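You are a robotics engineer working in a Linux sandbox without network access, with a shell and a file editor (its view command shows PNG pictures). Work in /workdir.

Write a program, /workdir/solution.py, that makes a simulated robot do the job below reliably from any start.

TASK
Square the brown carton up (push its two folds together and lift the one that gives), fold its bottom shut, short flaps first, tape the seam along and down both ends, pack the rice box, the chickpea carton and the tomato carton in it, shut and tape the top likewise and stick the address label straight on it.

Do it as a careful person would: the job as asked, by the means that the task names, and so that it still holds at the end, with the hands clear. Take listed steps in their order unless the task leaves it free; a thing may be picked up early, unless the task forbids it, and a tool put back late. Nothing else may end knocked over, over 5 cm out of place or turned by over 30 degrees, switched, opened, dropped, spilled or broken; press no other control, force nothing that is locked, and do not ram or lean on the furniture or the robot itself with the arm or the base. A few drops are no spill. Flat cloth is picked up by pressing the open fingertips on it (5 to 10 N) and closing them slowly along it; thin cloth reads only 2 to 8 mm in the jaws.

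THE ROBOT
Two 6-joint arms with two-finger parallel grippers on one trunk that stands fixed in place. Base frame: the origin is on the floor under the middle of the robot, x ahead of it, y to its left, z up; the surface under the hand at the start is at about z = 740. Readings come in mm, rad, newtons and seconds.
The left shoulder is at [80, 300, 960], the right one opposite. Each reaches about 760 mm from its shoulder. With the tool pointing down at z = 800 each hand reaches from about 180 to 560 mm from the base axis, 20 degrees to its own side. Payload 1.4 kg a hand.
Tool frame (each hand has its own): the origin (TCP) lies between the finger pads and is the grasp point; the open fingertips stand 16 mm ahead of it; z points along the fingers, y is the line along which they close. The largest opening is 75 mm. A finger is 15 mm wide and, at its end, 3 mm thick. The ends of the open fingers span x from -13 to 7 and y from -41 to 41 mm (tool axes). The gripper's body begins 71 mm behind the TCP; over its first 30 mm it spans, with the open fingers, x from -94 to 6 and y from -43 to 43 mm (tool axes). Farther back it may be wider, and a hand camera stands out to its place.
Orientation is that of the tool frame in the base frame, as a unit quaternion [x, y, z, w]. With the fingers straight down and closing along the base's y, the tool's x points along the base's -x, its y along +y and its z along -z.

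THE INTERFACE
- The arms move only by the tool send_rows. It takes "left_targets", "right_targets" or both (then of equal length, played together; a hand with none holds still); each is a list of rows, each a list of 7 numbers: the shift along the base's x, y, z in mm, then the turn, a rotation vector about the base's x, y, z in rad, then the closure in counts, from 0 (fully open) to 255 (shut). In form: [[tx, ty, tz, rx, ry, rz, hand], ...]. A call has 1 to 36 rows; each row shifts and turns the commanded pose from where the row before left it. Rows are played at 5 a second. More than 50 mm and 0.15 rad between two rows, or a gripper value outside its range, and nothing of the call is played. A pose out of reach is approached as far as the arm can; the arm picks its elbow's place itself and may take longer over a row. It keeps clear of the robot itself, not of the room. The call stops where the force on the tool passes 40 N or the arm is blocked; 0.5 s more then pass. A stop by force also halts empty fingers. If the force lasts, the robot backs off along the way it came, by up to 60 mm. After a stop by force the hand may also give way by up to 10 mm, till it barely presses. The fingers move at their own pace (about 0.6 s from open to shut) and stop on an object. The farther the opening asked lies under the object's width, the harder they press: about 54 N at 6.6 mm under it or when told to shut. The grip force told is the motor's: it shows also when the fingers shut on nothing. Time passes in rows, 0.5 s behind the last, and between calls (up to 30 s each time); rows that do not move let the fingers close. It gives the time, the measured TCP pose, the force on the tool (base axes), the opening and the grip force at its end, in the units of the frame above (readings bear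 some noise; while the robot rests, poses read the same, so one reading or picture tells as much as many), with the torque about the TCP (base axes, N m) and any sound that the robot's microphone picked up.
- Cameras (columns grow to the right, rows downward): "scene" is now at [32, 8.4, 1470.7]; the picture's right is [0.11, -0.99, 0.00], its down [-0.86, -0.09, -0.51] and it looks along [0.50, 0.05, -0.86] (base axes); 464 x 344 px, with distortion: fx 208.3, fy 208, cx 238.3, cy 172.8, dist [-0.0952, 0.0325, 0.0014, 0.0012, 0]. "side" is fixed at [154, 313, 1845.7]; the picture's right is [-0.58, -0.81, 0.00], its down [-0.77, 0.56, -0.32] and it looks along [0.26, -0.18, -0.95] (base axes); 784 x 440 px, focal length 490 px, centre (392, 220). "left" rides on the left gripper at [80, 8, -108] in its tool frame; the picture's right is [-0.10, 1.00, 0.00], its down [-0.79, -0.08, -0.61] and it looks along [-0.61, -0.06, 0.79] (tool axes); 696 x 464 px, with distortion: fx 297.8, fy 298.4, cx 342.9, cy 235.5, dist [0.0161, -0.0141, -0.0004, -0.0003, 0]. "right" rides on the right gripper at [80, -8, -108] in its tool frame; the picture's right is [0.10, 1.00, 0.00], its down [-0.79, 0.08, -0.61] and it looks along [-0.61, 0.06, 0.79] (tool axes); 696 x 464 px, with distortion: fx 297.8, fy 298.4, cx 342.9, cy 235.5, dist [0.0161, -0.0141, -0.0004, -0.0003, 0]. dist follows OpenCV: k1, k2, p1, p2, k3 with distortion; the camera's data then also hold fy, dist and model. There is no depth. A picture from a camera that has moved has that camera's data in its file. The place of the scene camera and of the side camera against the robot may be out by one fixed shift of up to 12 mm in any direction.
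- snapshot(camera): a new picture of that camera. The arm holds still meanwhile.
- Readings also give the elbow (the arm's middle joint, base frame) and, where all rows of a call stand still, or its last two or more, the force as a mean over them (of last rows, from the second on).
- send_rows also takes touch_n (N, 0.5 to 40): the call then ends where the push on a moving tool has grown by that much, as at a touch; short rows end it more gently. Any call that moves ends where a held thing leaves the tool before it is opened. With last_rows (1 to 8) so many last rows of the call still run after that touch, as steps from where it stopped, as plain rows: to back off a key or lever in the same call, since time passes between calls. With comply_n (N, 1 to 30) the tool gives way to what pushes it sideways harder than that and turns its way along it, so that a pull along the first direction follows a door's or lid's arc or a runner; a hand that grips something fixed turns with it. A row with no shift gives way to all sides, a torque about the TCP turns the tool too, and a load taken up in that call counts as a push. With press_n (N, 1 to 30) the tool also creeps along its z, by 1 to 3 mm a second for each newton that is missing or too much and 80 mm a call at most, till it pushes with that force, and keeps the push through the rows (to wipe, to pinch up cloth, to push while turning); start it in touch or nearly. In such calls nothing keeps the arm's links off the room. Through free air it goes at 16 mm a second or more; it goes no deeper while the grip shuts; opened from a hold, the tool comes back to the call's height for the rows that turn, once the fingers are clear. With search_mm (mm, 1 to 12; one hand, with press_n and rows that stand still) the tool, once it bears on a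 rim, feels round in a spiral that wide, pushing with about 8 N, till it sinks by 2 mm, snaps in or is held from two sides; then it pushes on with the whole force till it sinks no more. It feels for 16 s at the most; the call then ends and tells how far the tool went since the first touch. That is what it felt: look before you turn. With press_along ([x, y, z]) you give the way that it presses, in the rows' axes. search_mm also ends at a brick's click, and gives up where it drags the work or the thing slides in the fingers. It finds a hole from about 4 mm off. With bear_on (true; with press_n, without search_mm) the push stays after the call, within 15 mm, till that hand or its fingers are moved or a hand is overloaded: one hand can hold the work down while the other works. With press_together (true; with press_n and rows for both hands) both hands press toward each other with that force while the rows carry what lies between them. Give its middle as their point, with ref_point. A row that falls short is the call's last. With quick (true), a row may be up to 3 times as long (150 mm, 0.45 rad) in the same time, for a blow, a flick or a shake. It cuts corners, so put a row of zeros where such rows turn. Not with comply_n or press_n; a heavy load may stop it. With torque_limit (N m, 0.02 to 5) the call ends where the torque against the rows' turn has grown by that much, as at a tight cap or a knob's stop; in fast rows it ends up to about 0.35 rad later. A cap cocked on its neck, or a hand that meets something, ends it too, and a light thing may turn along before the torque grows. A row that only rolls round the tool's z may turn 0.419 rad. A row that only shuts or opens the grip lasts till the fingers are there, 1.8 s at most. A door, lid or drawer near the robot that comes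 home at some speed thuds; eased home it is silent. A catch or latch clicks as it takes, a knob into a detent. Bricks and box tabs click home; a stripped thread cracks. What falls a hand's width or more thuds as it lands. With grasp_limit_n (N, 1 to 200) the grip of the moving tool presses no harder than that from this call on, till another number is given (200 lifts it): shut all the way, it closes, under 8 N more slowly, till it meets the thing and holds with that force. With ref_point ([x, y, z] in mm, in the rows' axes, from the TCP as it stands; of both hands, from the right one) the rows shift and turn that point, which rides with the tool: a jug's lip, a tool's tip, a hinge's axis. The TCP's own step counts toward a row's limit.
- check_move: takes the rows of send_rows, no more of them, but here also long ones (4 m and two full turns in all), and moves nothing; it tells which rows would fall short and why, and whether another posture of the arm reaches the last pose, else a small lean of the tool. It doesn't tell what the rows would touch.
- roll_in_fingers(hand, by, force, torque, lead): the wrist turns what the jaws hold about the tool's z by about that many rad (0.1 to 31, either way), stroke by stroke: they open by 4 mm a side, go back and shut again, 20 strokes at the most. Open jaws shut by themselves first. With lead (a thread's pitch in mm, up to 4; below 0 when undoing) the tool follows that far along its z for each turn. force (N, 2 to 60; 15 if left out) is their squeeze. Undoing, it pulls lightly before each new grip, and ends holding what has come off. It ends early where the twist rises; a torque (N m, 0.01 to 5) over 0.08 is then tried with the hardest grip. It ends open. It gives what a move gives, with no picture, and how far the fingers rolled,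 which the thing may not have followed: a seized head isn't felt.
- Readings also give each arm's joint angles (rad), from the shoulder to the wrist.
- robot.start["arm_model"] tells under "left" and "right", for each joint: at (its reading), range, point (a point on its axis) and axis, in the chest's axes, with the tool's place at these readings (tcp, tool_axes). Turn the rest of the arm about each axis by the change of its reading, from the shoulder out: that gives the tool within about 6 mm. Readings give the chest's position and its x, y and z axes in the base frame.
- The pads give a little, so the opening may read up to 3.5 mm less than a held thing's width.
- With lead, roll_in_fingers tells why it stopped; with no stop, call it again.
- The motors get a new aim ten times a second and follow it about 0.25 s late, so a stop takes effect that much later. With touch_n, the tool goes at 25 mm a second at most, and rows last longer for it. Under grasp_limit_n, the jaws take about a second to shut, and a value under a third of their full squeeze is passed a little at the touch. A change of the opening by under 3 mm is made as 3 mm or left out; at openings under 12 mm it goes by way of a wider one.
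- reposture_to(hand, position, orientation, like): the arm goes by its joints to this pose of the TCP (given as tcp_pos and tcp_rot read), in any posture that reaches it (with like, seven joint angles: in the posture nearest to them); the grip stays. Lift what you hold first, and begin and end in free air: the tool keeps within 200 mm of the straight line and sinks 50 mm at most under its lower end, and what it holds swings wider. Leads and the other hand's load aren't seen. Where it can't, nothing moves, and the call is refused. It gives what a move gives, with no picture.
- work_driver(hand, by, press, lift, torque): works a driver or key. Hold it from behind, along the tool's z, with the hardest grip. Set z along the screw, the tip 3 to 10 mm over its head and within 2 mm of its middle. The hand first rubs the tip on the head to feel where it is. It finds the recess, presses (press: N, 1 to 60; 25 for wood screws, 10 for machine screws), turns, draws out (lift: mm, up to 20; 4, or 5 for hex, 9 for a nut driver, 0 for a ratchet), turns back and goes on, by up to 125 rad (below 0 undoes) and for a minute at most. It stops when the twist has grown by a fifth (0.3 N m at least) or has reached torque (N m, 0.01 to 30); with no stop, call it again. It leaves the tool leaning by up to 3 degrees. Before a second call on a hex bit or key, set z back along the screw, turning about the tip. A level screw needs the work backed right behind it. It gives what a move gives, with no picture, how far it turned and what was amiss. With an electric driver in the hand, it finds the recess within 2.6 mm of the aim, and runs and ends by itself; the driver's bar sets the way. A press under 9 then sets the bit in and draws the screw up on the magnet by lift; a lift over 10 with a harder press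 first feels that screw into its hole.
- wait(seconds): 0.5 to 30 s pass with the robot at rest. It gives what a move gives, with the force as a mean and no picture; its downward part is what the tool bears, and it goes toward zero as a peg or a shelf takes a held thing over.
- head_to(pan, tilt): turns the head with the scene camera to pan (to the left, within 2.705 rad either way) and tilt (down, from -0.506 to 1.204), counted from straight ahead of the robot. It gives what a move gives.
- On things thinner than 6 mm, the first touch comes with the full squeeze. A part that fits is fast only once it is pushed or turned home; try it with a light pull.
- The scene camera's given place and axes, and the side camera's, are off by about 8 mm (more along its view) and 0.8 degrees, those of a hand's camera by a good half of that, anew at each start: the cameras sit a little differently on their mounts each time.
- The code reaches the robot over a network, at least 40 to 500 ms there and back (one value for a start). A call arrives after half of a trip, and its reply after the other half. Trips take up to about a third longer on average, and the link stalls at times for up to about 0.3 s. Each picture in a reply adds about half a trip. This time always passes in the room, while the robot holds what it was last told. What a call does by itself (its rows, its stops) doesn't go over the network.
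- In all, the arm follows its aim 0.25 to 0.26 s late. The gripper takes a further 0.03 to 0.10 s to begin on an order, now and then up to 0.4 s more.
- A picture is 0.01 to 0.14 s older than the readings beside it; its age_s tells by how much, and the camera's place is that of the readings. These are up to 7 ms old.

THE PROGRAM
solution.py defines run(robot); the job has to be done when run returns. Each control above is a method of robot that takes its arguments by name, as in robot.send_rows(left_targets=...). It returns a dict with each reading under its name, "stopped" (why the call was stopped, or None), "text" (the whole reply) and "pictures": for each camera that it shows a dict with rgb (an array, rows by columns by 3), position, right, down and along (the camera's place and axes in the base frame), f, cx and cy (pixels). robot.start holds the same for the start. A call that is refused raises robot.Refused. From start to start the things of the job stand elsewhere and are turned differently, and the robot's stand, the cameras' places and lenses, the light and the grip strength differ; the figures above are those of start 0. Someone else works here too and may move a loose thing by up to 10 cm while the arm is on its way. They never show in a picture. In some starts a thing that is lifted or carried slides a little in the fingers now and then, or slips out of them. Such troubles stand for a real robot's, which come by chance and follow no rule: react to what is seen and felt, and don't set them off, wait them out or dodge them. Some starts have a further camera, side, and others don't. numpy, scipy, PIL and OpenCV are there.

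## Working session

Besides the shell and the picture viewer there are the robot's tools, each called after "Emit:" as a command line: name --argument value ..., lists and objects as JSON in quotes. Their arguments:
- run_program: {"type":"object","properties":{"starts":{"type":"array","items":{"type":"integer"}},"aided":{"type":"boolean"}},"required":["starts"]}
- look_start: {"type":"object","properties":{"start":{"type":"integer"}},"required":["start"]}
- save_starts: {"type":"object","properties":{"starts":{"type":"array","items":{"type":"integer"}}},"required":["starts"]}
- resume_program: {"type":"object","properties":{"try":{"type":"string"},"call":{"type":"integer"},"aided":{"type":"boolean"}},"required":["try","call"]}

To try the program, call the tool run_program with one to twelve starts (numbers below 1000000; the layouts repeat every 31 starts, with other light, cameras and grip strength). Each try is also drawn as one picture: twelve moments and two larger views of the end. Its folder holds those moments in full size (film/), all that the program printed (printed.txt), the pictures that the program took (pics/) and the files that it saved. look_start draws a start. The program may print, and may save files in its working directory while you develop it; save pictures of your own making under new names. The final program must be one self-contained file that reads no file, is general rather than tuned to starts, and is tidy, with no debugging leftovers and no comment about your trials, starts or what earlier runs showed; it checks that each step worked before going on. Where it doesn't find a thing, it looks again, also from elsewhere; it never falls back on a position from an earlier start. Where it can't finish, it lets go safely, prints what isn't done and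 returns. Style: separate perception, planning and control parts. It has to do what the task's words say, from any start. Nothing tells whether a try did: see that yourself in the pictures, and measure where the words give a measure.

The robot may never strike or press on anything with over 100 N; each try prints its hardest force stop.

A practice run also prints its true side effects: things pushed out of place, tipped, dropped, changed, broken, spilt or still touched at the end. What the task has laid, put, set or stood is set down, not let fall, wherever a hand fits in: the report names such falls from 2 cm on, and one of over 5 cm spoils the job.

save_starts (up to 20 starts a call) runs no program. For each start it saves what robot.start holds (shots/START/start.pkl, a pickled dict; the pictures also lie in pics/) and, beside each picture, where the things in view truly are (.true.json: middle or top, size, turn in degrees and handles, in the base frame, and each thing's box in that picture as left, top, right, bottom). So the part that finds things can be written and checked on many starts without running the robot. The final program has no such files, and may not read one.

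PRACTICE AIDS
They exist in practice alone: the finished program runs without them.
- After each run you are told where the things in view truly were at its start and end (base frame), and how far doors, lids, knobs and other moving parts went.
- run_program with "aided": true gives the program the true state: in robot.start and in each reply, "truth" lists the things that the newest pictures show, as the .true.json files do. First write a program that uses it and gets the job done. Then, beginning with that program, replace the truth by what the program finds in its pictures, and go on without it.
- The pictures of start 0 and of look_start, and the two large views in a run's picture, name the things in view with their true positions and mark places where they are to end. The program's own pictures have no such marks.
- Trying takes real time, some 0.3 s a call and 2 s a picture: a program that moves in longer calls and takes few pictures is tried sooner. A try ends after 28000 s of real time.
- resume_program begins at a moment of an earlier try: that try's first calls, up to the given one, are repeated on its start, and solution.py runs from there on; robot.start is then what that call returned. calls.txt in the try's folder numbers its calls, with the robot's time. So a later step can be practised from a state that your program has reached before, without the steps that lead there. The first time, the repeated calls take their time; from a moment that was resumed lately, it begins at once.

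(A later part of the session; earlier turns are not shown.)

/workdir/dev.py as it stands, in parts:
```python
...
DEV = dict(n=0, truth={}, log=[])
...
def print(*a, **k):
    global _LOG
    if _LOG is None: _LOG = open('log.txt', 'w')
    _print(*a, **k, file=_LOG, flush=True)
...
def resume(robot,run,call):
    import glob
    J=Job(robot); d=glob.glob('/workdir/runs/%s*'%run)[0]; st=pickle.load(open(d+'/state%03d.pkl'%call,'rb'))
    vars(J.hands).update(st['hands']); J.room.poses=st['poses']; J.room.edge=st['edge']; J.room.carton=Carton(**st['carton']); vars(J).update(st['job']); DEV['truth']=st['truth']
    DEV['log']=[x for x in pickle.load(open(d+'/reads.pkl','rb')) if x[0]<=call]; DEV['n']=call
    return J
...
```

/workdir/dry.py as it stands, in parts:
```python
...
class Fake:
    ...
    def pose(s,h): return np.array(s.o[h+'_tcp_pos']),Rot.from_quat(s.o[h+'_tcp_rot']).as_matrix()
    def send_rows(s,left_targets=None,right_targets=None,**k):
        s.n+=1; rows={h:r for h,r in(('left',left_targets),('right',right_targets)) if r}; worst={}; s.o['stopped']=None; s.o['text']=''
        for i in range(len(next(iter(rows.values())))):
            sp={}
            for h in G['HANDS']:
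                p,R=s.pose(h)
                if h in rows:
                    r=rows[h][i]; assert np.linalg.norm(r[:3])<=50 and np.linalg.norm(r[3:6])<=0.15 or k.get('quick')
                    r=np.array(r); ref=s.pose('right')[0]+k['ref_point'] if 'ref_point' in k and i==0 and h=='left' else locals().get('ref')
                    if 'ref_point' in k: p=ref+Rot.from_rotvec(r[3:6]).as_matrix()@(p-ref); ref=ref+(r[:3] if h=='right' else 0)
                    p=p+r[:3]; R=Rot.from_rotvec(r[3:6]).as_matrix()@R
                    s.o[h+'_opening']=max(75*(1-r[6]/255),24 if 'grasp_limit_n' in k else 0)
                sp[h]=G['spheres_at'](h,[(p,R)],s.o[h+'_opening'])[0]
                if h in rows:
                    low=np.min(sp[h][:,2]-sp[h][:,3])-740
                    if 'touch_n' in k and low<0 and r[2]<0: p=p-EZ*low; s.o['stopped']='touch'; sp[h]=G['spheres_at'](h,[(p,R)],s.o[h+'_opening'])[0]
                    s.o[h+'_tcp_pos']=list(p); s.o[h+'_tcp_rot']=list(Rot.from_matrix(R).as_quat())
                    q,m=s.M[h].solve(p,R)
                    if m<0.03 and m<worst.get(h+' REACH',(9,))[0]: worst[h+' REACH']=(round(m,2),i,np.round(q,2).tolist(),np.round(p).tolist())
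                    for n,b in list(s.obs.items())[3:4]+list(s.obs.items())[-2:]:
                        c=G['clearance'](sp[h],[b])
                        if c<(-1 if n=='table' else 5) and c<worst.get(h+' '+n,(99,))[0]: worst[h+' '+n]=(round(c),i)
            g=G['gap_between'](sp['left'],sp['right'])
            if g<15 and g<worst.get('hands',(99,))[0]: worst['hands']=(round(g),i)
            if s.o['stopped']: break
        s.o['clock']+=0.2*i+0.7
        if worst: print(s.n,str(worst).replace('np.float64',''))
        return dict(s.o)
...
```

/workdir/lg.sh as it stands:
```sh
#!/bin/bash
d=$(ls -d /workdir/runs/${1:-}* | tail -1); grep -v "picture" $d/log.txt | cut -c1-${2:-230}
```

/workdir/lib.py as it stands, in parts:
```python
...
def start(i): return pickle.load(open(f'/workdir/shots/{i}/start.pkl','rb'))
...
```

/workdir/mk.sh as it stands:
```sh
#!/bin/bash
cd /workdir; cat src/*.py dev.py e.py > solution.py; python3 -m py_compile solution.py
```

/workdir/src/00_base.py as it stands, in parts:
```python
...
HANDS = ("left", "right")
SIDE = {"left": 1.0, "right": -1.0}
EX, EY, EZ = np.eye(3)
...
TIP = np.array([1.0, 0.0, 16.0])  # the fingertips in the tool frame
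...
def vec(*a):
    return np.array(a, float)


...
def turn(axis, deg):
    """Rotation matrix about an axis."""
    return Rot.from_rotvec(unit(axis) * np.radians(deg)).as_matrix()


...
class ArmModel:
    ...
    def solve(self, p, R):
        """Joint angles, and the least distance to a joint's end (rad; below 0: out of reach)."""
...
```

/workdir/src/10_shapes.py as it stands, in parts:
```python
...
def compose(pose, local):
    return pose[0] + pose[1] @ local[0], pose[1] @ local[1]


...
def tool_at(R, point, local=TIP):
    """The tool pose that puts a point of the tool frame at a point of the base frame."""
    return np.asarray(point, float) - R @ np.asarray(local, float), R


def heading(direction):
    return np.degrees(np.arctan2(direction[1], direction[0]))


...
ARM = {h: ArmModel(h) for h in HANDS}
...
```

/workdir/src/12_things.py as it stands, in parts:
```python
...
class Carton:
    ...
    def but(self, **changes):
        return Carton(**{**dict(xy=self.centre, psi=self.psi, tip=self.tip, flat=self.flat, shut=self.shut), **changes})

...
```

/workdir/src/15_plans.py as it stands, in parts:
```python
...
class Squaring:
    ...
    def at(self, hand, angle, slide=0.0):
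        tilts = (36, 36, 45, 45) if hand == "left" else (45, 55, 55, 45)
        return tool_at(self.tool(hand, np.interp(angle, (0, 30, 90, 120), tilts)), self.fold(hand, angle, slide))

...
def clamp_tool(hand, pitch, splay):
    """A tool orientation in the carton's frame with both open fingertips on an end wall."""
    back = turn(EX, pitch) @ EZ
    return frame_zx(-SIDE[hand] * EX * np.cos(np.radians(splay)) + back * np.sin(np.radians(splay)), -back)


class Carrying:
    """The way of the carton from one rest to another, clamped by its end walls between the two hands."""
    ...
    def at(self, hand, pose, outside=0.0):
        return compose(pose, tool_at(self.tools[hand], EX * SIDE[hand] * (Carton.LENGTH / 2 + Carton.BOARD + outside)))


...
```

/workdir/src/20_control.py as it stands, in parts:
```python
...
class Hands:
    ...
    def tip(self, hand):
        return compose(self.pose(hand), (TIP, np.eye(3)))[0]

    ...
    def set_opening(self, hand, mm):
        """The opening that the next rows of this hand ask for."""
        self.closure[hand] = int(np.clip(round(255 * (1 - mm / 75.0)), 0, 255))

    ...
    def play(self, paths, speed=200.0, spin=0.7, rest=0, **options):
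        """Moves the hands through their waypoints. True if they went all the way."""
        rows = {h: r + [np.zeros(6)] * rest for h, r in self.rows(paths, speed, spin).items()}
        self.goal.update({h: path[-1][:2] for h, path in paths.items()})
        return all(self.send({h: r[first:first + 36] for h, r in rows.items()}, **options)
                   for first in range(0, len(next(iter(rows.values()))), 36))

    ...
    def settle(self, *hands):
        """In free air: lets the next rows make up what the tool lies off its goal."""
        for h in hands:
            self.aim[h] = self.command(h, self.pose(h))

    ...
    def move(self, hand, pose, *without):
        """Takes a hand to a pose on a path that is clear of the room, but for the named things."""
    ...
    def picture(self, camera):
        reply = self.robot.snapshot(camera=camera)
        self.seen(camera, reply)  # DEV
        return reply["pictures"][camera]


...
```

View /workdir/v/a.png

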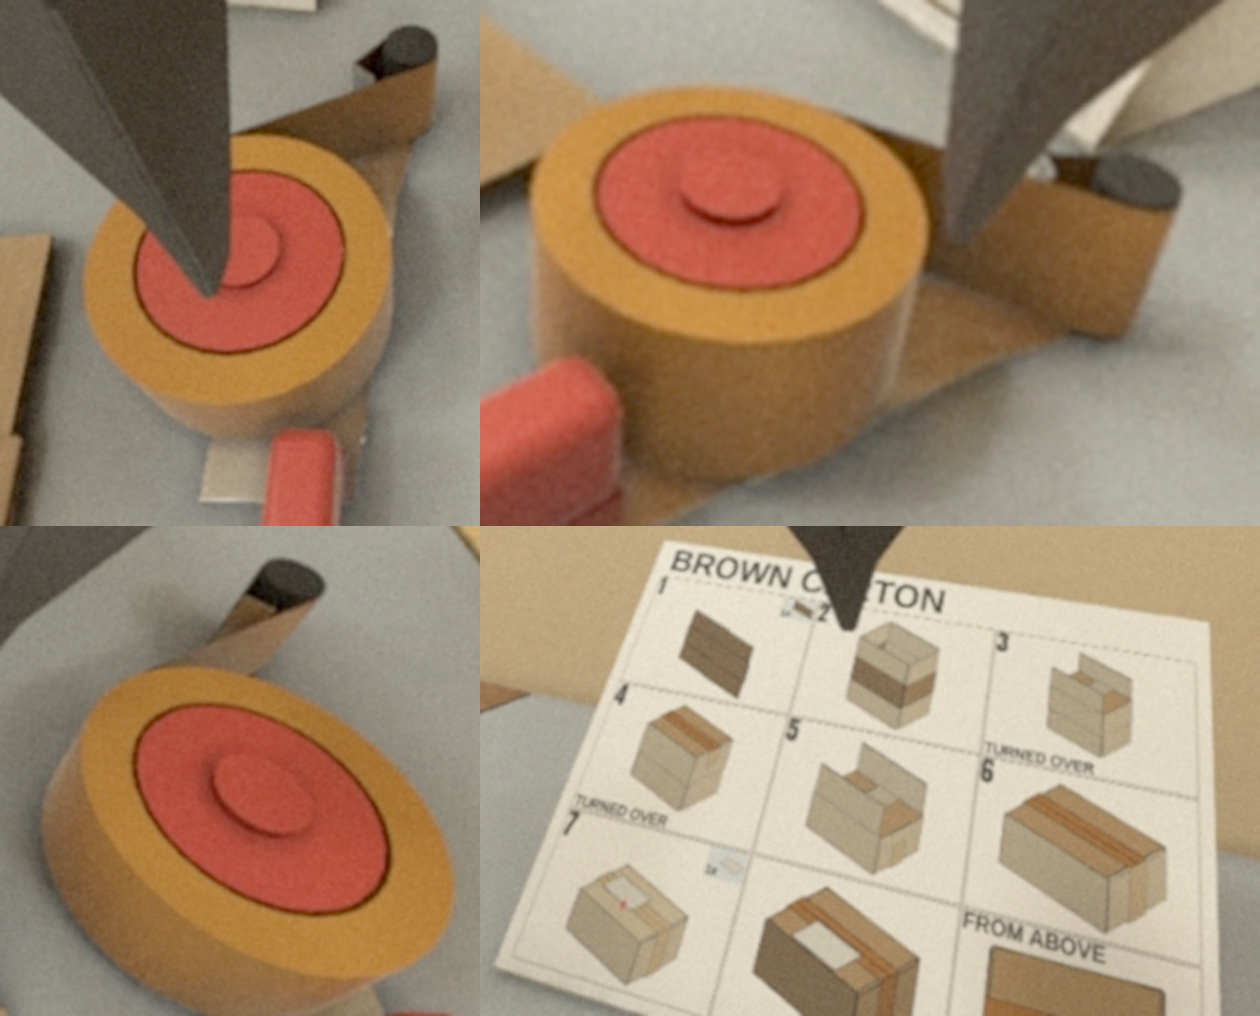

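```bash
cd /workdir && for r in 020 021 022 023; do echo == $r; ./lg.sh $r 200 | sed 's/np.float64//g' | awk 'NR<=26'; done | cut -c1-190
```

```text
== 020
 73 t101.7 | l [476 156 830] e[-1.7 -1.3 -1.4] r[0 0 0] F[0 0 -1] o75.0 | r [502 -141 830] e[-0.2 0.5 -0.3] r[0 0 0] F[0 1 0] o74.7 
 74 t103.5 | l [473 140 832] e[1.6 1.6 -1.3] r[0 0 0] F[0 4 1] o74.9 | r [496 -125 832] e[2.5 -3.5 -0.7] r[0 0 -1] F[0 -4 0] o74.7 
6 [481.9 127.5 828.2] [ 503.7 -113.6  828.6] [0.17, 0.07, -0.06] [-0.06, 0.01, -0.01]
 75 t105.0 | l [473 140 847] e[2.3 1.1 -3.6] r[0 0 1] F[0 4 -2] o75.0 | r [496 -125 847] e[1.9 -3.7 -1.5] r[-1 0 -1] F[1 -4 -2] o74.7 
     bbf=0 btf=0 bw=89 fbf=0 ftf=0 lbf=0 ltf=0 lw=90 rbf=0 rtf=0 rw=90 | 
[494.0, 7.0, 754.0] 1
 77 t106.6 | l [473 140 832] e[3.2 1.3 -1. ] r[0 0 1] F[-2 6 0] o75.0 | r [496 -125 832] e[2.7 -3.5 -0.6] r[-1 0 -1] F[0 -6 1] o74.7 
 78 t108.0 | l [470 137 833] e[6.1 3.3 -1.6] r[1 0 2] F[-2 8 0] o75.0 | r [492 -122 833] e[6.8 -5.1 -1.5] r[-1 0 -2] F[1 -8 0] o74.7 
10 [483.3 126.4 828.9] [ 504.5 -112.5  828.6] [0.15, -0.02, -0.04] [-0.1, 0.0, 0.04]
 81 t110.3 | l [470 137 848] e[5.8 2.7 -3.1] r[1 0 2] F[-1 8 -1] o75.0 | r [492 -122 848] e[7.5 -5.5 -3.6] r[-1 0 -3] F[1 -9 -1] o74.7 
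     bbf=0 btf=0 bw=89 fbf=0 lbf=0 ltf=0 lw=90 rbf=0 rtf=0 rw=90 | 
[496.0, 7.0, 755.0] 0
 83 t111.9 | l [470 137 833] e[4.8 2.3 -1.6] r[1 0 2] F[-2 8 -1] o75.0 | r [492 -122 833] e[7.6 -6. -1.5] r[-1 0 -2] F[1 -9 1] o74.7 
 84 t113.3 | l [466 134 834] e[6.4 4.3 -2.4] r[1 0 2] F[0 11 0] o75.0 | r [489 -120 833] e[11.2 -8.3 -2.2] r[-1 0 -3] F[1 -11  0] o74.7 
14 [480.4 124.6 829.1] [ 505.3 -112.9  828.8] [0.16, -0.01, -0.05] [-0.05, -0.02, 0.01]
 85 t114.7 | l [466 134 849] e[4.6 3.6 -3.4] r[1 0 2] F[-1 12 -2] o75.0 | r [489 -120 848] e[11.1 -7.9 -2.2] r[-1 0 -3] F[2 -12 -1] o74.7 
     bbf=0 btf=0 bw=90 fbf=0 lbf=0 ltf=0 lw=89 rbf=0 rtf=0 rw=89 | 
[494.0, 7.0, 756.0] 0
 87 t118.2 | l [452 132 947] e[2. -0.3 -3.5] r[1 0 1] F[0 4 -1] o75.0 | r [464 -124 947] e[0.6 -2.8 -3.1] r[-1 0 0] F[0 -4 0] o74.7 
     bbf=0 btf=0 bw=73 fbf=0 lbf=0 ltf=0 lw=106 rbf=0 rtf=0 rw=106 | inside [393 -38 845] y-86 t | 
        carton [437.0, -22.0, 759.0] -86.0 8 
        carton back wall [435.0, 0.0, 932.0]   [-1.0, -0.07, 0.0]
        carton left wall [428.0, 109.0, 863.0]   [-1.0, -0.07, 0.0]
        carton right wall [444.0, -132.0, 828.0]   [-1.0, -0.07, 0.0]
 90 t121.7 | l [443 129 931] e[0.4 -3.1 0.3] r[0 0 0] F[2 0 -1] o75.0 | r [443 -129 931] e[7.2 1.5 14.7] r[4 -4 -1] F[1 -1 7] o74.9 
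     bbf=0 btf=0 bw=93 fbf=0 ftf=0 lbf=0 ltf=0 lw=86 rbf=0 rtf=0 rw=86 | 
== 021
 86 t116.3 | l [466 134 874] e[5.9 3.7 -3.8] r[1 1 2] F[-2 11 -1] o75.0 | r [489 -120 873] e[10.6 -8.4 -2.6] r[-1 0 -4] F[3 -11 -2] o74.7 
     bbf=0 btf=0 bw=90 fbf=0 lbf=0 ltf=0 lw=90 rbf=0 rtf=0 rw=90 | 
     want [496.   8. 868.] 0.0 tips [479.8 124.  867.5] [ 504.8 -113.   868.3] [494.0, 7.0, 780.0] 1
 88 t119.2 | l [461 134 906] e[4.6 3.3 -6. ] r[1 0 2] F[-3 11 0] o75.0 | r [480 -121 905] e[10.2 -8.6 -5.4] r[-2 -1 -3] F[2 -11 -1] o74.7 
     bbf=0 btf=0 bw=90 fbf=0 lbf=0 ltf=0 lw=89 rbf=0 rtf=0 rw=89 | inside [443   2 907] y-85 t | 
     want [486.7   6.7 896. ] 15.0 tips [472.  122.8 895.5] [ 494.7 -114.9  895.8] [463.0, 3.0, 811.0] 15
 90 t121.8 | l [456 133 931] e[0.7 -0.8 -3.5] r[0 0 1] F[0 3 -1] o75.0 | r [472 -123 931] e[0.8 -1.9 -0.9] r[-1 0 0] F[1 -2 0] o74.7 
     bbf=0 btf=0 bw=69 fbf=0 lbf=0 ltf=0 lw=111 rbf=0 rtf=0 rw=111 | 
     want [477.3   5.3 918.6] 30.0 tips [461.8 117.6 922.7] [ 475.4 -109.5  925.2] [473.0, -3.0, 777.0] 17
 92 t124.4 | l [452 132 947] e[0.9 -0.8 -3.4] r[1 0 1] F[1 4 0] o75.0 | r [464 -124 947] e[0.4 -2. -1.1] r[-1 -1 0] F[1 -3 -1] o74.7 
     bbf=0 btf=0 bw=74 fbf=0 lbf=0 ltf=0 lw=105 rbf=0 rtf=0 rw=105 | 
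     want [468.   4. 932.] 45.0 tips [456.6 116.8 937.4] [ 466.3 -111.2  939.7] [467.0, -15.0, 764.0] 11
 94 t127.1 | l [449 131 951] e[0.5 -2.6 -0.2] r[0 0 0] F[1 0 1] o75.0 | r [457 -126 951] e[-0.4 -0.2 1.9] r[0 0 0] F[-1 0 0] o74.7 
     bbf=0 btf=0 bw=94 fbf=0 ftf=0 lbf=0 ltf=0 lw=85 rbf=0 rtf=0 rw=85 | 
     want [458.7   2.7 934.6] 60.0 tips [451.1 113.9 944.2] [ 456.9 -111.   946.3] [465.0, -13.0, 742.0] 0
 96 t129.7 | l [446 130 944] e[0.1 -1.9 -0.3] r[0 0 0] F[-2 -1 0] o75.0 | r [450 -127 944] e[0.2 0.8 1.1] r[0 0 0] F[-2 0 0] o74.7 
     bbf=0 btf=0 bw=94 fbf=0 lbf=0 ltf=0 lw=85 rbf=0 rtf=0 rw=85 | 
     want [449.3   1.3 928. ] 75.0 tips [445.6 113.5 937.7] [ 449.1 -111.7  939. ] [465.0, -13.0, 742.0] 0
 98 t132.4 | l [443 129 931] e[-1. -2.3 -2.1] r[0 0 0] F[1 0 -1] o75.0 | r [443 -129 931] e[6.2 2.8 14.4] r[4 -3 0] F[0 1 8] o74.7 
     bbf=0 btf=0 bw=93 fbf=0 ftf=0 lbf=0 ltf=0 lw=86 rbf=0 rtf=0 rw=86 | 
     want [440.   0. 916.] 90.0 tips [439.5 111.9 923.2] [ 447.1 -111.   940.6] [465.0, -13.0, 742.0] 0
== 022
 91 t121.2 | l [460 133 911] e[5.4 1.6 -2.5] r[1 -1 1] F[0 8 0] o75.0 | r [478 -121 911] e[8.4 -6.8 -5.8] r[-2 -1 -2] F[1 -7 -1] o74.7 
      18 tips [471.5 120.8 904.8] [ 490.7 -113.4  901. ] [('l', [474.0, 124.0, 903.0], 102.3), ('r', [479.0, -115.0, 856.0], 102.3)] [-0.06, -0.18, 0.1] [-0.13, 0.01, 0.0]
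 95 t123.8 | l [459 133 917] e[1.3 -0.7 -4.8] r[0 0 1] F[-1 1 -1] o75.0 | r [476 -122 917] e[2.1 -2.4 -1.8] r[0 0 0] F[-1 -1 1] o74.7 
      21 tips [465.9 118.2 907.7] [ 482.1 -109.1  910.6] [('l', [462.0, 119.0, 913.0], 110.0), ('r', [474.0, -109.0, 829.0], 110.0)] [0.05, -0.03, -0.05] [-0.13, -0.02, 0.02]
 99 t126.3 | l [458 133 922] e[1.4 -1.8 -3.8] r[1 0 1] F[1 2 0] o75.0 | r [475 -122 922] e[0.5 -1. -0.1] r[0 0 0] F[-2 -2 1] o74.7 
      24 tips [464.8 117.  913.6] [ 478.6 -108.   917.2] [('l', [471.0, 118.0, 906.0], 112.6), ('r', [472.0, -113.0, 828.0], 112.6)] [0.04, -0.05, 0.03] [-0.08, 0.0, 0.05]
103 t128.8 | l [457 133 927] e[1.2 -0.7 -3.2] r[1 0 1] F[0 2 -2] o75.0 | r [473 -122 927] e[-0.2 -0.8 -0.6] r[0 -1 0] F[0 -1 -1] o74.7 
      27 tips [463.5 117.9 918.8] [ 476.2 -108.   921.4] [('l', [470.0, 118.0, 904.0], 112.2), ('r', [472.0, -113.0, 828.0], 112.2)] [0.07, -0.02, -0.02] [-0.01, -0.03, 0.04]
107 t131.3 | l [456 133 931] e[0.9 -0.7 -2.1] r[1 0 1] F[0 1 -2] o75.0 | r [472 -123 931] e[-0.6 -0.5 -0.4] r[0 0 0] F[1 -1 0] o74.7 
      30 tips [462.  117.8 924.1] [ 474.  -108.   925.8] [('l', [469.0, 118.0, 903.0], 112.0), ('r', [472.0, -114.0, 828.0], 112.0)] [0.04, -0.02, -0.02] [0.0, 0.03, 0.08]
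== 023
 86 t115.9 | l [466 134 858] e[4.7 3.9 -3. ] r[1 0 2] F[-2 11 -1] o75.0 | r [489 -119 850] e[11.2 -8. -2.6] r[-1 0 -4] F[2 -10  0] o74.7 
      10 tips [478.6 124.  852.2] [ 505.2 -112.6  844.5] [('l', [482.0, 128.0, 852.0], 91.5), ('r', [508.0, -114.0, 844.0], 91.5)]
 88 t117.6 | l [466 134 866] e[5.6 4.4 -2. ] r[1 0 2] F[0 9 0] o75.0 | r [489 -119 851] e[10.4 -7.8 -4.5] r[-1 0 -4] F[3 -10 -1] o74.7 
      20 tips [479.5 124.  861.8] [ 504.3 -112.2  843.7] [('l', [482.0, 128.0, 861.0], 94.3), ('r', [507.0, -114.0, 843.0], 94.3)]
 90 t119.4 | l [466 133 875] e[4.9 4.1 -2.9] r[1 0 2] F[0 9 0] o75.0 | r [489 -119 852] e[10.6 -8.9 -5.3] r[-1 1 -4] F[2 -9 -1] o74.7 
      30 tips [478.8 122.8 869.6] [ 504.4 -113.3  844. ] [('l', [482.0, 127.0, 869.0], 95.9), ('r', [507.0, -114.0, 844.0], 95.8)]
 92 t121.0 | l [467 131 884] e[4.1 4.4 -2.8] r[0 0 2] F[-1 10 0] o75.0 | r [489 -119 853] e[10.9 -8.4 -5.6] r[-1 1 -4] F[3 -10 -2] o74.7 
      40 tips [478.2 121.8 878.4] [ 504.8 -112.9  844.7] [('l', [481.0, 126.0, 878.0], 97.8), ('r', [507.0, -114.0, 844.0], 97.8)]
 94 t122.8 | l [467 129 897] e[4.6 4.2 -1.3] r[0 -1 1] F[-1 11 -1] o75.0 | r [489 -119 854] e[11.3 -8.3 -6.8] r[-2 1 -4] F[2 -10 -3] o74.7 
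      55 tips [478.9 118.9 892.9] [ 505.2 -112.7  845.1] [('l', [481.0, 123.0, 893.0], 101.3), ('r', [508.0, -114.0, 844.0], 101.3)]
 96 t124.7 | l [467 125 909] e[3.9 4.4 1.3] r[0 -1 1] F[-1 10 0] o75.0 | r [489 -119 856] e[11.1 -8.7 -7.2] r[-2 1 -4] F[1 -9 -3] o74.7 
      70 tips [478.6 115.4 908.2] [ 504.9 -113.2  846.3] [('l', [481.0, 120.0, 908.0], 104.4), ('r', [508.0, -114.0, 846.0], 104.4)]
 98 t126.6 | l [468 120 922] e[3.5 4.2 3.1] r[0 -1 1] F[-2 10 2] o75.0 | r [489 -120 857] e[12.7 -8. -8.7] r[-2 2 -5] F[2 -10 -4] o74.7 
      85 tips [478.6 110.6 922.5] [ 506.6 -112.7  846.3] [('l', [481.0, 115.0, 923.0], 107.8), ('r', [509.0, -114.0, 846.0], 107.8)]
```

```bash
cd /workdir && ./lg.sh 023 200 | sed 's/np.float64//g' | awk 'NR>14' | grep -v '^ *[0-9]* t[0-9]' | cut -c1-170; echo; ./lg.sh 027 200 | cut -c1-200 | tail -14; tail -5 runs/027_start20/calls.txt | cut -c1-400
```

```text
 83 t113.8 | l [471 117 913] e[-0.1 -0.5 -1.4] r[0 0 0] F[-2 0 0] o75.0 | r [481 -147 914] e[-1.5 -1.3 -5. ] r[0 0 0] F[1 -2 -1] o75.0 
    tips [474.  101.1 906.9] [ 483.3 -133.7  904.3] L [446. 107. 828.] R [ 485. -128.  876.] [68.8, 68.8] 12 -81.0
 85 t115.0 | l [471 119 921] e[-0.8 0.3 -1. ] r[0 0 0] F[0 1 0] o75.0 | r [479 -145 923] e[-1.3 -0.9 -3.9] r[0 0 0] F[-1 -2 -1] o75.0 
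    tips [472.3 104.7 915. ] [ 480.6 -130.7  913.4] L [444. 115. 827.] R [ 478. -122.  870.] [68.6, 68.6] 10 -82.0
 87 t116.1 | l [471 122 925] e[-0.7 -0.4 0.2] r[0 0 0] F[-1 0 0] o75.0 | r [477 -142 927] e[-1.4 -1. -3.2] r[0 -1 0] F[-1 -2 -1] o75.0 
    tips [471.6 106.7 919.7] [ 477.8 -128.3  918. ] L [442. 123. 827.] R [ 469. -117.  864.] [68.5, 68.5] 9 -84.0
 89 t117.3 | l [471 125 924] e[-0.5 -0.5 -0.3] r[0 0 0] F[-2 1 1] o75.0 | r [475 -140 927] e[-1.8 -0.8 -3.4] r[0 0 0] F[0 -1 0] o75.0 
    tips [471.1 109.3 918.7] [ 474.8 -125.6  917.5] L [441. 129. 827.] R [ 459. -111.  859.] [68.6, 68.6] 8 -86.0
 91 t118.5 | l [471 128 920] e[-1. -0.9 3.6] r[-1 -1 0] F[-2 1 2] o75.0 | r [474 -137 923] e[-1.8 -0.6 -3.1] r[0 0 0] F[-2 -1 0] o75.0 
    tips [469.8 111.4 918.1] [ 472.1 -122.9  913.5] L [438. 135. 827.] R [ 446. -107.  855.] [68.7, 68.7] 7 -88.0
 93 t119.6 | l [471 130 911] e[2.1 -2.2 13.1] r[-4 -2 0] F[-2 0 6] o74.9 | r [472 -135 915] e[-2. -0.5 -3. ] r[0 0 0] F[-1 -1 0] o75.0 
    tips [472.5 112.6 919.7] [ 469.4 -120.3  905.1] L [439. 138. 828.] R [ 435. -104.  855.] [68.3, 68.3] 7 -91.0
 95 t120.8 | l [471 133 898] e[8.8 -3.3 26.4] r[-7 -4 2] F[2 -1 10] o74.9 | r [470 -132 902] e[-2. -0.9 -2.9] r[0 -1 0] F[-2 -1 1] o75.0 
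    tips [479.  113.7 921.3] [ 466.9 -118.2  893. ] L [441. 138. 829.] R [ 435. -104.  858.] [67.6, 67.6] 8 -91.0
93 119.6 s send_rows
94 119.7 s snapshot
95 120.8 s send_rows
96 120.9 s snapshot
97 121.0 s snapshot
```

```bash
cd /workdir && for r in 022 023; do grep -v picture runs/${r}_start11/log.txt | grep -v '^ *[0-9]* t[0-9]' | sed 's/np.float64//g' | cut -c1-170 | tail -22; echo; done;  sed -n '/^def exp/,$p' runs/023_start11/solution.py; ./lg.sh 027 200 | cut -c1-200 | grep -v '^ *[0-9]* t[0-9]' | head -24
```

```text
      18 tips [471.5 120.8 904.8] [ 490.7 -113.4  901. ] [('l', [474.0, 124.0, 903.0], 102.3), ('r', [479.0, -115.0, 856.0], 102.3)] [-0.06, -0.18, 0.1] [-0.13, 0.01, 0.0
      21 tips [465.9 118.2 907.7] [ 482.1 -109.1  910.6] [('l', [462.0, 119.0, 913.0], 110.0), ('r', [474.0, -109.0, 829.0], 110.0)] [0.05, -0.03, -0.05] [-0.13, -0.02, 0
      24 tips [464.8 117.  913.6] [ 478.6 -108.   917.2] [('l', [471.0, 118.0, 906.0], 112.6), ('r', [472.0, -113.0, 828.0], 112.6)] [0.04, -0.05, 0.03] [-0.08, 0.0, 0.05
      27 tips [463.5 117.9 918.8] [ 476.2 -108.   921.4] [('l', [470.0, 118.0, 904.0], 112.2), ('r', [472.0, -113.0, 828.0], 112.2)] [0.07, -0.02, -0.02] [-0.01, -0.03, 0
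      30 tips [462.  117.8 924.1] [ 474.  -108.   925.8] [('l', [469.0, 118.0, 903.0], 112.0), ('r', [472.0, -114.0, 828.0], 112.0)] [0.04, -0.02, -0.02] [0.0, 0.03, 0.08

      10 tips [478.6 124.  852.2] [ 505.2 -112.6  844.5] [('l', [482.0, 128.0, 852.0], 91.5), ('r', [508.0, -114.0, 844.0], 91.5)]
      20 tips [479.5 124.  861.8] [ 504.3 -112.2  843.7] [('l', [482.0, 128.0, 861.0], 94.3), ('r', [507.0, -114.0, 843.0], 94.3)]
      30 tips [478.8 122.8 869.6] [ 504.4 -113.3  844. ] [('l', [482.0, 127.0, 869.0], 95.9), ('r', [507.0, -114.0, 844.0], 95.8)]
      40 tips [478.2 121.8 878.4] [ 504.8 -112.9  844.7] [('l', [481.0, 126.0, 878.0], 97.8), ('r', [507.0, -114.0, 844.0], 97.8)]
      55 tips [478.9 118.9 892.9] [ 505.2 -112.7  845.1] [('l', [481.0, 123.0, 893.0], 101.3), ('r', [508.0, -114.0, 844.0], 101.3)]
      70 tips [478.6 115.4 908.2] [ 504.9 -113.2  846.3] [('l', [481.0, 120.0, 908.0], 104.4), ('r', [508.0, -114.0, 846.0], 104.4)]
      85 tips [478.6 110.6 922.5] [ 506.6 -112.7  846.3] [('l', [481.0, 115.0, 923.0], 107.8), ('r', [509.0, -114.0, 846.0], 107.8)]

    best clamp the carton 1.0 (110, 25)
    best clamp the carton 0.95 (100, 30)
 57 t 94.9 | l [478 143 831] e[-0.9 0.9 1.5] r[0 0 0] F[1 0 0] o75.0 
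 58 t 97.0 | r [506 -196 830] e[1.2 -0.1 0.8] r[0 0 0] F[-1 0 2] o75.0 
 59 t 98.0 | l [479 123 831] e[-0.9 -0.5 -0.6] r[0 0 0] F[1 0 1] o75.0 | r [504 -176 830] e[-0.9 -0.2 -0.2] r[0 0 0] F[0 0 1] o75.0 
 60 t 99.5 | l [481 113 830] e[0. 0. 0.] r[0 0 0] F[-1 1 1] o75.0 | r [505 -166 830] e[0. 0. 0.] r[0 0 0] F[0 0 0] o75.0 TOUCH1l
{'left': np.float64(1.3826908653272199), 'right': np.float64(2.2334145245284134)}
=== MARK 60 
    tips [484.4  95.8 829. ] [ 504.1 -147.8  829. ] L [492.  94. 829.] R [0. 0. 0.] [89.8] 0 -88.0
    tips [483.6  95.9 835.5] [ 502.9 -147.6  836.9] L [491.  94. 835.] R [ 500. -149.  837.] [89.4, 89.4] 0 -88.0
    tips [483.2  95.4 855.3] [ 503.2 -147.7  856.6] L [490.  94. 855.] R [ 500. -149.  855.] [89.6, 89.6] 0 -88.0
    tips [482.7  95.2 874.8] [ 503.3 -147.7  875.4] L [490.  94. 874.] R [ 500. -149.  874.] [89.8, 89.8] 0 -88.0
    tips [483.3  95.  895. ] [ 503.4 -148.   895.9] L [490.  94. 895.] R [ 500. -150.  894.] [89.9, 89.9] 0 -88.0
    tips [483.2  95.3 914.5] [ 503.5 -148.   914.7] L [490.  94. 914.] R [ 500. -150.  913.] [90.0, 90.0] 0 -88.0
    tips [482.6  95.5 837.8] [ 503.2 -147.8  838.5] L [490.  94. 838.] R [ 500. -150.  838.] [89.7, 89.7] 0 -88.0
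    tips [481.   98.2 857.6] [ 499.4 -145.6  858.8] L [489.  96. 858.] R [ 496. -147.  860.] [89.9, 89.9] 9 -88.0
    tips [479.3 100.3 876.2] [ 495.8 -143.7  875.9] L [488.  99. 876.] R [ 493. -145.  880.] [90.2, 90.2] 19 -89.0
    tips [477.4  99.5 893.3] [ 488.3 -136.5  892.8] L [448. 100. 828.] R [ 493. -134.  879.] [69.2, 69.2] 12 -79.0
    tips [474.  101.1 906.9] [ 483.3 -133.7  904.3] L [446. 107. 828.] R [ 485. -128.  876.] [68.8, 68.8] 12 -81.0
    tips [472.3 104.7 915. ] [ 480.6 -130.7  913.4] L [444. 115. 827.] R [ 478. -122.  870.] [68.6, 68.6] 10 -82.0
    tips [471.6 106.7 919.7] [ 477.8 -128.3  918. ] L [442. 123. 827.] R [ 469. -117.  864.] [68.5, 68.5] 9 -84.0
    tips [471.1 109.3 918.7] [ 474.8 -125.6  917.5] L [441. 129. 827.] R [ 459. -111.  859.] [68.6, 68.6] 8 -86.0
    tips [469.8 111.4 918.1] [ 472.1 -122.9  913.5] L [438. 135. 827.] R [ 446. -107.  855.] [68.7, 68.7] 7 -88.0
    tips [472.5 112.6 919.7] [ 469.4 -120.3  905.1] L [439. 138. 828.] R [ 435. -104.  855.] [68.3, 68.3] 7 -91.0
```

```bash
cd /workdir && cat > e.py <<'E'
def exp(robot):
    J=resume(robot,'027_start20',60); H=J.hands
    def state():
        H.picture('side'); T=DEV['last_truth']
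        g=lambda n:(np.array(T[n]['centre']) if n in T else np.zeros(3))
        lw=[T[n].get('now') for n in ('brown carton left wall','brown carton right wall') if n in T]
        print('    tips',H.tip('left'),H.tip('right'),'L',g('brown carton left wall'),'R',g('brown carton right wall'),lw,T.get('brown carton',{}).get('tilt'),T.get('brown carton',{}).get('yaw'),[int(T[n]['now']) for n in sorted(T) if 'flap' in n])
        return lw[0] if lw else 90
    F=12
    seqs=[[(0,0,10,0),(0,0,50,0),(-40,0,50,0),(-40,40,50,0),(0,0,50,0),(0,0,110,0),(0,0,110,-15),(0,0,110,-30),(0,0,110,0),(0,0,110,15),(0,0,110,30),(0,0,110,45),(0,0,110,60),(0,0,90,80)],
          [(0,0,10,0),(0,0,110,0),(0,0,110,15),(0,0,110,30),(0,0,110,45),(0,0,110,60),(0,0,90,80)]]
    for trial,seq in enumerate(seqs):
        c=J.room.carton; plan=Carrying(J.room,c.but(xy=(470,0),psi=90,tip=90)); start=plan.start.pose
        if trial:
            for h in HANDS: H.move(h,plan.at(h,start,plan.OUTSIDE+20),'carton')
            H.play({h:[plan.at(h,start,20)] for h in HANDS},speed=80)
            H.play({h:[plan.at(h,start,-20)] for h in HANDS},touch_n=5)
        out={h:(H.tip(h)-start[0])@c.left*SIDE[h]-123.5 for h in HANDS}; print('TRIAL',out)
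        def go(a,b,F):
            ps=[(start[0]+s[:3],start[1]@turn(EX,s[3])) for s in np.linspace(a,b,5)[1:]]
            H.play({h:[plan.at(h,pose,out[h])+([(-SIDE[h]*F*pose[1][:,0],TIP)],) for pose in ps] for h in HANDS},speed=70,spin=0.4)
            print(b,[np.round(ARM[h].solve(*H.pose(h))[0],2).tolist() for h in HANDS])
            return state()
        last=(0,0,0,0); go(last,last,F); ok=True
        for s in seq:
            if abs(go(last,s,F)-90)>6: ok=False; break
            last=s
        if ok: break
        H.play({h:[(H.pose(h)[0]+EY*SIDE[h]*50,H.pose(h)[1])] for h in HANDS},speed=50); H.settle(*HANDS)
        if state()<45: break
        T=DEV['last_truth']; t=T['brown carton']; J.room.carton=c.but(xy=t['centre'],psi=t['yaw']+180)
    H.picture('scene')
E
./mk.sh
```

```text
(no output)
```

Emit:
resume_program --try "027_start20" --call 60 --aided true

```text
start 20: the program ran to its end; ended at 135 s after 37 calls; force stops 0; side effects: none; picture: runs/029_start20/film.png
truly, at the start (base frame, mm): brown carton middle [498.0, -26.0, 742.0], turned -85.0 degrees; rice box middle [381.0, 338.0, 760.0], turned 3.0 degrees; brown carton inside top [454.0, -30.0, 828.0], turned -85.0 degrees; chickpea carton middle [424.0, 209.0, 761.0], turned 163.0 degrees; tomato carton middle [335.0, -531.0, 759.0], turned 114.0 degrees; address label middle [658.0, 221.0, 815.0], turned -88.0 degrees; brown carton back bottom flap middle [419.0, -203.0, 752.0], turned to 0.0 degrees (shut 90.0, open 0.0); brown carton front bottom flap middle [405.0, -34.0, 742.0], turned to 0.0 degrees (shut 90.0, open 0.0); brown carton left bottom flap middle [406.0, 2.0, 749.0], turned to 0.0 degrees (shut 90.0, open 0.0); brown carton back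 wall middle [512.0, -195.0, 752.0], turned to 178.0 degrees (shut 90.0, open 0.0); brown carton left wall middle [496.0, 9.0, 749.0], turned to 2.0 degrees (shut 90.0, open 0.0); brown carton left top flap middle [585.0, 16.0, 749.0], turned to 0.0 degrees (shut 90.0, open 0.0); brown carton back top flap middle [606.0, -188.0, 752.0], turned to 0.0 degrees (shut 90.0, open 0.0); label feeder middle [684.0, 222.0, 777.0], turned -88.0 degrees; brown carton front top flap middle [592.0, -19.0, 742.0], turned to 0.0 degrees (shut 90.0, open 0.0); red tape gun middle [556.0, -405.0, 769.0], turned 7.0 degrees
truly, at the end (base frame, mm): brown carton middle [399.0, 33.0, 742.0], turned -89.0 degrees; rice box middle [381.0, 338.0, 760.0], turned 3.0 degrees; chickpea carton middle [538.0, 338.0, 761.0], turned 135.0 degrees; tomato carton middle [335.0, -531.0, 759.0], turned 114.0 degrees; address label middle [658.0, 221.0, 815.0], turned -88.0 degrees; brown carton left wall middle [399.0, 100.0, 810.0], turned to 50.3 degrees (shut 90.0, open 0.0); brown carton left top flap middle [488.0, 101.0, 810.0], turned to 1.1 degrees (shut 90.0, open 0.0); brown carton right wall middle [401.0, -143.0, 808.0], turned to 50.3 degrees (shut 90.0, open 0.0); brown carton right top flap middle [491.0, -141.0, 808.0], turned to 0.8 degrees (shut 90.0, open 0.0); brown carton left bottom flap middle [309.0, 99.0, 810.0], turned to 0.0 degrees (shut 90.0, open 0.0); brown carton right bottom flap middle [311.0, -143.0, 808.0], turned to -0.0 degrees (shut 90.0, open 0.0); brown carton front top flap middle [493.0, 34.0, 743.0], turned to 1.1 degrees (shut 90.0, open 0.0); brown carton back wall middle [400.0, -75.0, 876.0], turned to 129.7 degrees (shut 90.0, open 0.0); brown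 carton back top flap middle [494.0, -74.0, 876.0], turned to 0.1 degrees (shut 90.0, open 0.0); brown carton front bottom flap middle [305.0, 32.0, 742.0], turned to 0.9 degrees (shut 90.0, open 0.0); brown carton back bottom flap middle [307.0, -76.0, 876.0], turned to 0.1 degrees (shut 90.0, open 0.0)
truly, parts that move: brown carton back bottom flap turns from 90 (shut) to 0 (open) degrees: 0 at the start, 0 to 0.1 on the way, 0.1 at the end; brown carton front bottom flap turns from 90 (shut) to 0 (open) degrees: 0 at the start, 0 to 1.2 on the way, 0.9 at the end; brown carton left bottom flap turns from 90 (shut) to 0 (open) degrees: 0 at the start, 0 to 0 on the way, 0 at the end; brown carton back wall turns from 90 (shut) to 0 (open) degrees: 178 at the start, 63.1 to 178 on the way, 129.7 at the end; brown carton left wall turns from 90 (shut) to 0 (open) degrees: 2 at the start, 2 to 116.9 on the way, 50.3 at the end; brown carton left top flap turns from 90 (shut) to 0 (open) degrees: 0 at the start, 0 to 1.3 on the way, 1.1 at the end; brown carton back top flap turns from 90 (shut) to 0 (open) degrees: 0 at the start, 0 to 1.3 on the way, 0.1 at the end; brown carton front top flap turns from 90 (shut) to 0 (open) degrees: 0 at the start, 0 to 1.1 on the way, 1.1 at the end
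```

```bash
cd /workdir && ./lg.sh "" 200 | grep -v '^ *[0-9]* t[0-9]' 
```

```text
    best clamp the carton 1.0 (110, 25)
    best clamp the carton 0.95 (100, 30)
TRIAL {'left': np.float64(1.365259716777686), 'right': np.float64(2.514841785406418)}
(0, 0, 0, 0) [[-0.06, 0.99, 2.13, -1.27, 0.56, -1.64], [-0.08, 1.06, 1.95, -1.18, 2.81, 1.48]]
    tips [484.5  95.8 828.6] [ 503.7 -147.9  828.9] L [492.  94. 829.] R [ 501. -150.  829.] [89.5, 89.5] 0 -88.0 [0, 0, 0, 0, 1, 0, 0]
(0, 0, 10, 0) [[-0.06, 0.95, 2.14, -1.23, 0.56, -1.64], [-0.08, 1.02, 1.96, -1.14, 2.81, 1.46]]
    tips [482.9  95.8 835.7] [ 503.  -147.6  836. ] L [490.  94. 835.] R [ 500. -149.  835.] [89.6, 89.6] 0 -88.0 [0, 0, 0, 0, 1, 0, 0]
(0, 0, 50, 0) [[-0.06, 0.8, 2.19, -1.13, 0.56, -1.63], [-0.08, 0.88, 2.01, -1.05, 2.81, 1.46]]
    tips [482.9  95.5 874.7] [ 502.6 -147.6  876.9] L [490.  94. 874.] R [ 499. -149.  876.] [89.5, 89.5] 0 -88.0 [0, 0, 0, 0, 1, 0, 0]
(-40, 0, 50, 0) [[-0.07, 0.75, 2.36, -1.25, 0.57, -1.64], [-0.09, 0.82, 2.19, -1.16, 2.81, 1.45]]
    tips [442.9  95.  873.8] [ 464.5 -148.7  875.8] L [450.  94. 873.] R [ 461. -150.  875.] [89.3, 89.2] 1 -87.0 [0, 0, 0, 0, 1, 0, 0]
(-40, 40, 50, 0) [[0.05, 0.73, 2.36, -1.17, 0.46, -1.57], [0.02, 0.83, 2.21, -1.25, 2.71, 1.52]]
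    tips [443.7 135.1 875.4] [ 462.7 -108.3  876.6] L [451. 133. 876.] R [ 460. -110.  875.] [90.6, 90.5] 0 -88.0 [0, 0, 0, 0, 1, 0, 0]
(0, 0, 50, 0) [[-0.06, 0.8, 2.19, -1.13, 0.56, -1.63], [-0.08, 0.88, 2.01, -1.06, 2.8, 1.46]]
    tips [482.2  95.9 877.5] [ 503.4 -147.6  877.8] L [489.  94. 877.] R [ 500. -149.  877.] [89.9, 89.9] 0 -87.0 [0, 0, 0, 0, 1, 0, 0]
(0, 0, 110, 0) [[-0.06, 0.59, 2.21, -0.93, 0.56, -1.64], [-0.08, 0.69, 2.03, -0.88, 2.81, 1.45]]
    tips [482.1  95.9 936. ] [ 502.6 -147.8  935.5] L [489.  94. 936.] R [ 499. -149.  934.] [90.2, 90.2] 1 -88.0 [0, 0, 0, 0, 1, 0, 0]
(0, 0, 110, -15) [[-0.06, 0.65, 2.23, -1.22, 0.56, -1.57], [-0.08, 0.8, 2.04, -1.38, 2.81, 1.58]]
    tips [482.1  95.9 935.7] [ 501.9 -147.5  935.9] L [488.  94. 935.] R [ 500. -149.  931.] [90.3, 90.3] 15 -87.0 [0, 0, 0, 0, 1, 0, 0]
(0, 0, 110, -30) [[-0.06, 0.72, 2.23, -1.43, 0.57, -1.54], [-0.08, 0.86, 2.01, -1.55, 2.82, 1.6]]
    tips [482.6  96.1 934.3] [ 503.4 -146.9  937.6] L [488.  94. 933.] R [ 503. -149.  930.] [90.5, 90.5] 23 -87.0 [0, 0, 0, 0, 1, 0, 0]
(0, 0, 110, 0) [[-0.07, 0.6, 2.21, -1.0, 0.55, -1.64], [-0.08, 0.7, 2.03, -0.9, 2.8, 1.46]]
    tips [482.   93.2 938.5] [ 504.2 -146.6  933.9] L [489.  93. 938.] R [ 502. -150.  931.] [91.3, 91.3] 2 -87.0 [0, 0, 0, 0, 1, 0, 0]
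(0, 0, 110, 15) [[-0.07, 0.54, 2.17, -0.69, 0.54, -1.7], [-0.08, 0.63, 1.94, -0.38, 2.78, 1.34]]
    tips [480.4  92.9 938.8] [ 504.2 -147.3  932.9] L [489.  93. 939.] R [ 501. -150.  934.] [91.4, 91.4] 14 -87.0 [0, 0, 0, 0, 1, 0, 0]
(0, 0, 110, 30) [[-0.08, 0.52, 2.09, -0.42, 0.5, -1.8], [-0.06, 0.63, 1.8, 0.11, 2.79, 1.29]]
    tips [478.3  86.5 945.2] [ 495.9 -137.9  938.9] L [445.  81. 909.] R [ 443. -149.  830.] [116.9, 116.9] 20 -90.0 [0, 0, 1, 0, 1, 0, 0]
    tips [474.3 130.4 947.6] [ 488.7 -180.9  936.6] L [441.  75. 828.] R [ 439. -168.  828.] [82.7, 82.7] 0 -90.0 [0, 0, 0, 1, 0, 0]
    best clamp the carton 1.0 (110, 25)
    best clamp the carton 1.0 (110, 25)
TRIAL {'left': np.float64(28.89423178761629), 'right': np.float64(29.291425207940648)}
(0, 0, 0, 0) [[-0.0, 0.94, 2.26, -1.31, 0.42, -1.58], [-0.21, 0.89, 2.21, -0.95, 2.94, 1.33]]
    tips [439.7 114.2 832.6] [ 437.5 -187.7  839. ] L [406.  97. 812.] R [ 410. -146.  810.] [52.2, 52.2] 0 -89.0 [0, 0, 1, 0, 1, 0, 0]
(0, 0, 10, 0) [[-0.0, 0.91, 2.28, -1.26, 0.43, -1.56], [-0.2, 0.84, 2.22, -0.86, 2.93, 1.29]]
    tips [439.  113.9 836.3] [ 434.9 -186.   843.8] L [404.  98. 813.] R [ 407. -145.  811.] [53.7, 53.7] 0 -89.0 [0, 0, 1, 0, 1, 0, 0]
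    tips [438.5 161.9 833.3] [ 432.5 -233.9  838.6] L [399. 100. 810.] R [ 401. -143.  808.] [50.3, 50.3] 0 -89.0 [0, 0, 1, 0, 1, 0, 0]
```

```bash
cd /workdir && cat > e.py <<'E'
def exp(robot):
    J=resume(robot,'027_start20',60); H=J.hands
    def state(tag=''):
        H.picture('side'); T=DEV['last_truth']
        g=lambda n:(np.array(T[n]['centre']) if n in T else np.zeros(3))
        lw=[T[n].get('now') for n in ('brown carton left wall','brown carton right wall') if n in T]
        print('  ',tag,'tips',H.tip('left'),H.tip('right'),'L',g('brown carton left wall'),'R',g('brown carton right wall'),lw[:1],T.get('brown carton',{}).get('tilt'),[np.round(ARM[h].solve(*H.pose(h))[0][3:],2).tolist() for h in HANDS])
        return lw[0] if lw else 90
    for trial,(pitch,splay,opening,F) in enumerate([(150,25,75,12),(110,25,0,12),(110,10,75,12),(110,40,75,12),(110,25,75,7)]):
        H.play({h:[(H.pose(h)[0]+EY*SIDE[h]*45,H.pose(h)[1])] for h in HANDS},speed=50); H.settle(*HANDS)
        if state()<55: break
        T=DEV['last_truth']; L,R=(np.array(T['brown carton %s wall'%h]['centre']) for h in HANDS)
        c=J.room.carton=J.room.carton.but(xy=(L+R)/2,psi=heading(L-R)); start=c.pose
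        at=lambda h,pose,out: compose(pose,tool_at(clamp_tool(h,pitch,splay),EX*SIDE[h]*(123.5+out)))
        print('TRIAL',pitch,splay,opening,F)
        for h in HANDS: H.set_opening(h,opening)
        H.play({h:[at(h,start,45)] for h in HANDS},speed=80); H.settle(*HANDS)
        H.play({h:[at(h,start,22)] for h in HANDS},speed=80)
        H.play({h:[at(h,start,1.5)] for h in HANDS},speed=20)
        home=(vec(490,0,start[0][2]),turn(EZ,90))
        def go(a,b):
            ps=[(home[0]+s[:3],home[1]@turn(EX,s[3])) for s in np.linspace(a,b,4)[1:]]
            H.play({h:[at(h,pose,2)+([(-SIDE[h]*F*pose[1][:,0],TIP)],) for pose in ps] for h in HANDS},speed=70,spin=0.4)
            return state(b[3])
        H.play({h:[at(h,start,2)+([(-SIDE[h]*F*start[1][:,0],TIP)],)] for h in HANDS},speed=20)
        last=(0,0,8,0); go(last,last)
        seq=[(0,0,35,10),(0,0,50,20),(0,0,62,30),(0,0,75,45),(0,0,75,60)]
        for s in seq:
            z=go(last,s); last=s; T=DEV['last_truth']
            if any(T['brown carton %s wall'%h]['centre'][2]<H.tip(h)[2]-15 for h in HANDS if 'brown carton %s wall'%h in T): print('   SLID'); break
        else:
            for s in seq[-2::-1]+[(0,0,0,0)]:
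                go(last,s); last=s
    H.picture('scene')
E
./mk.sh
```

```text
(no output)
```

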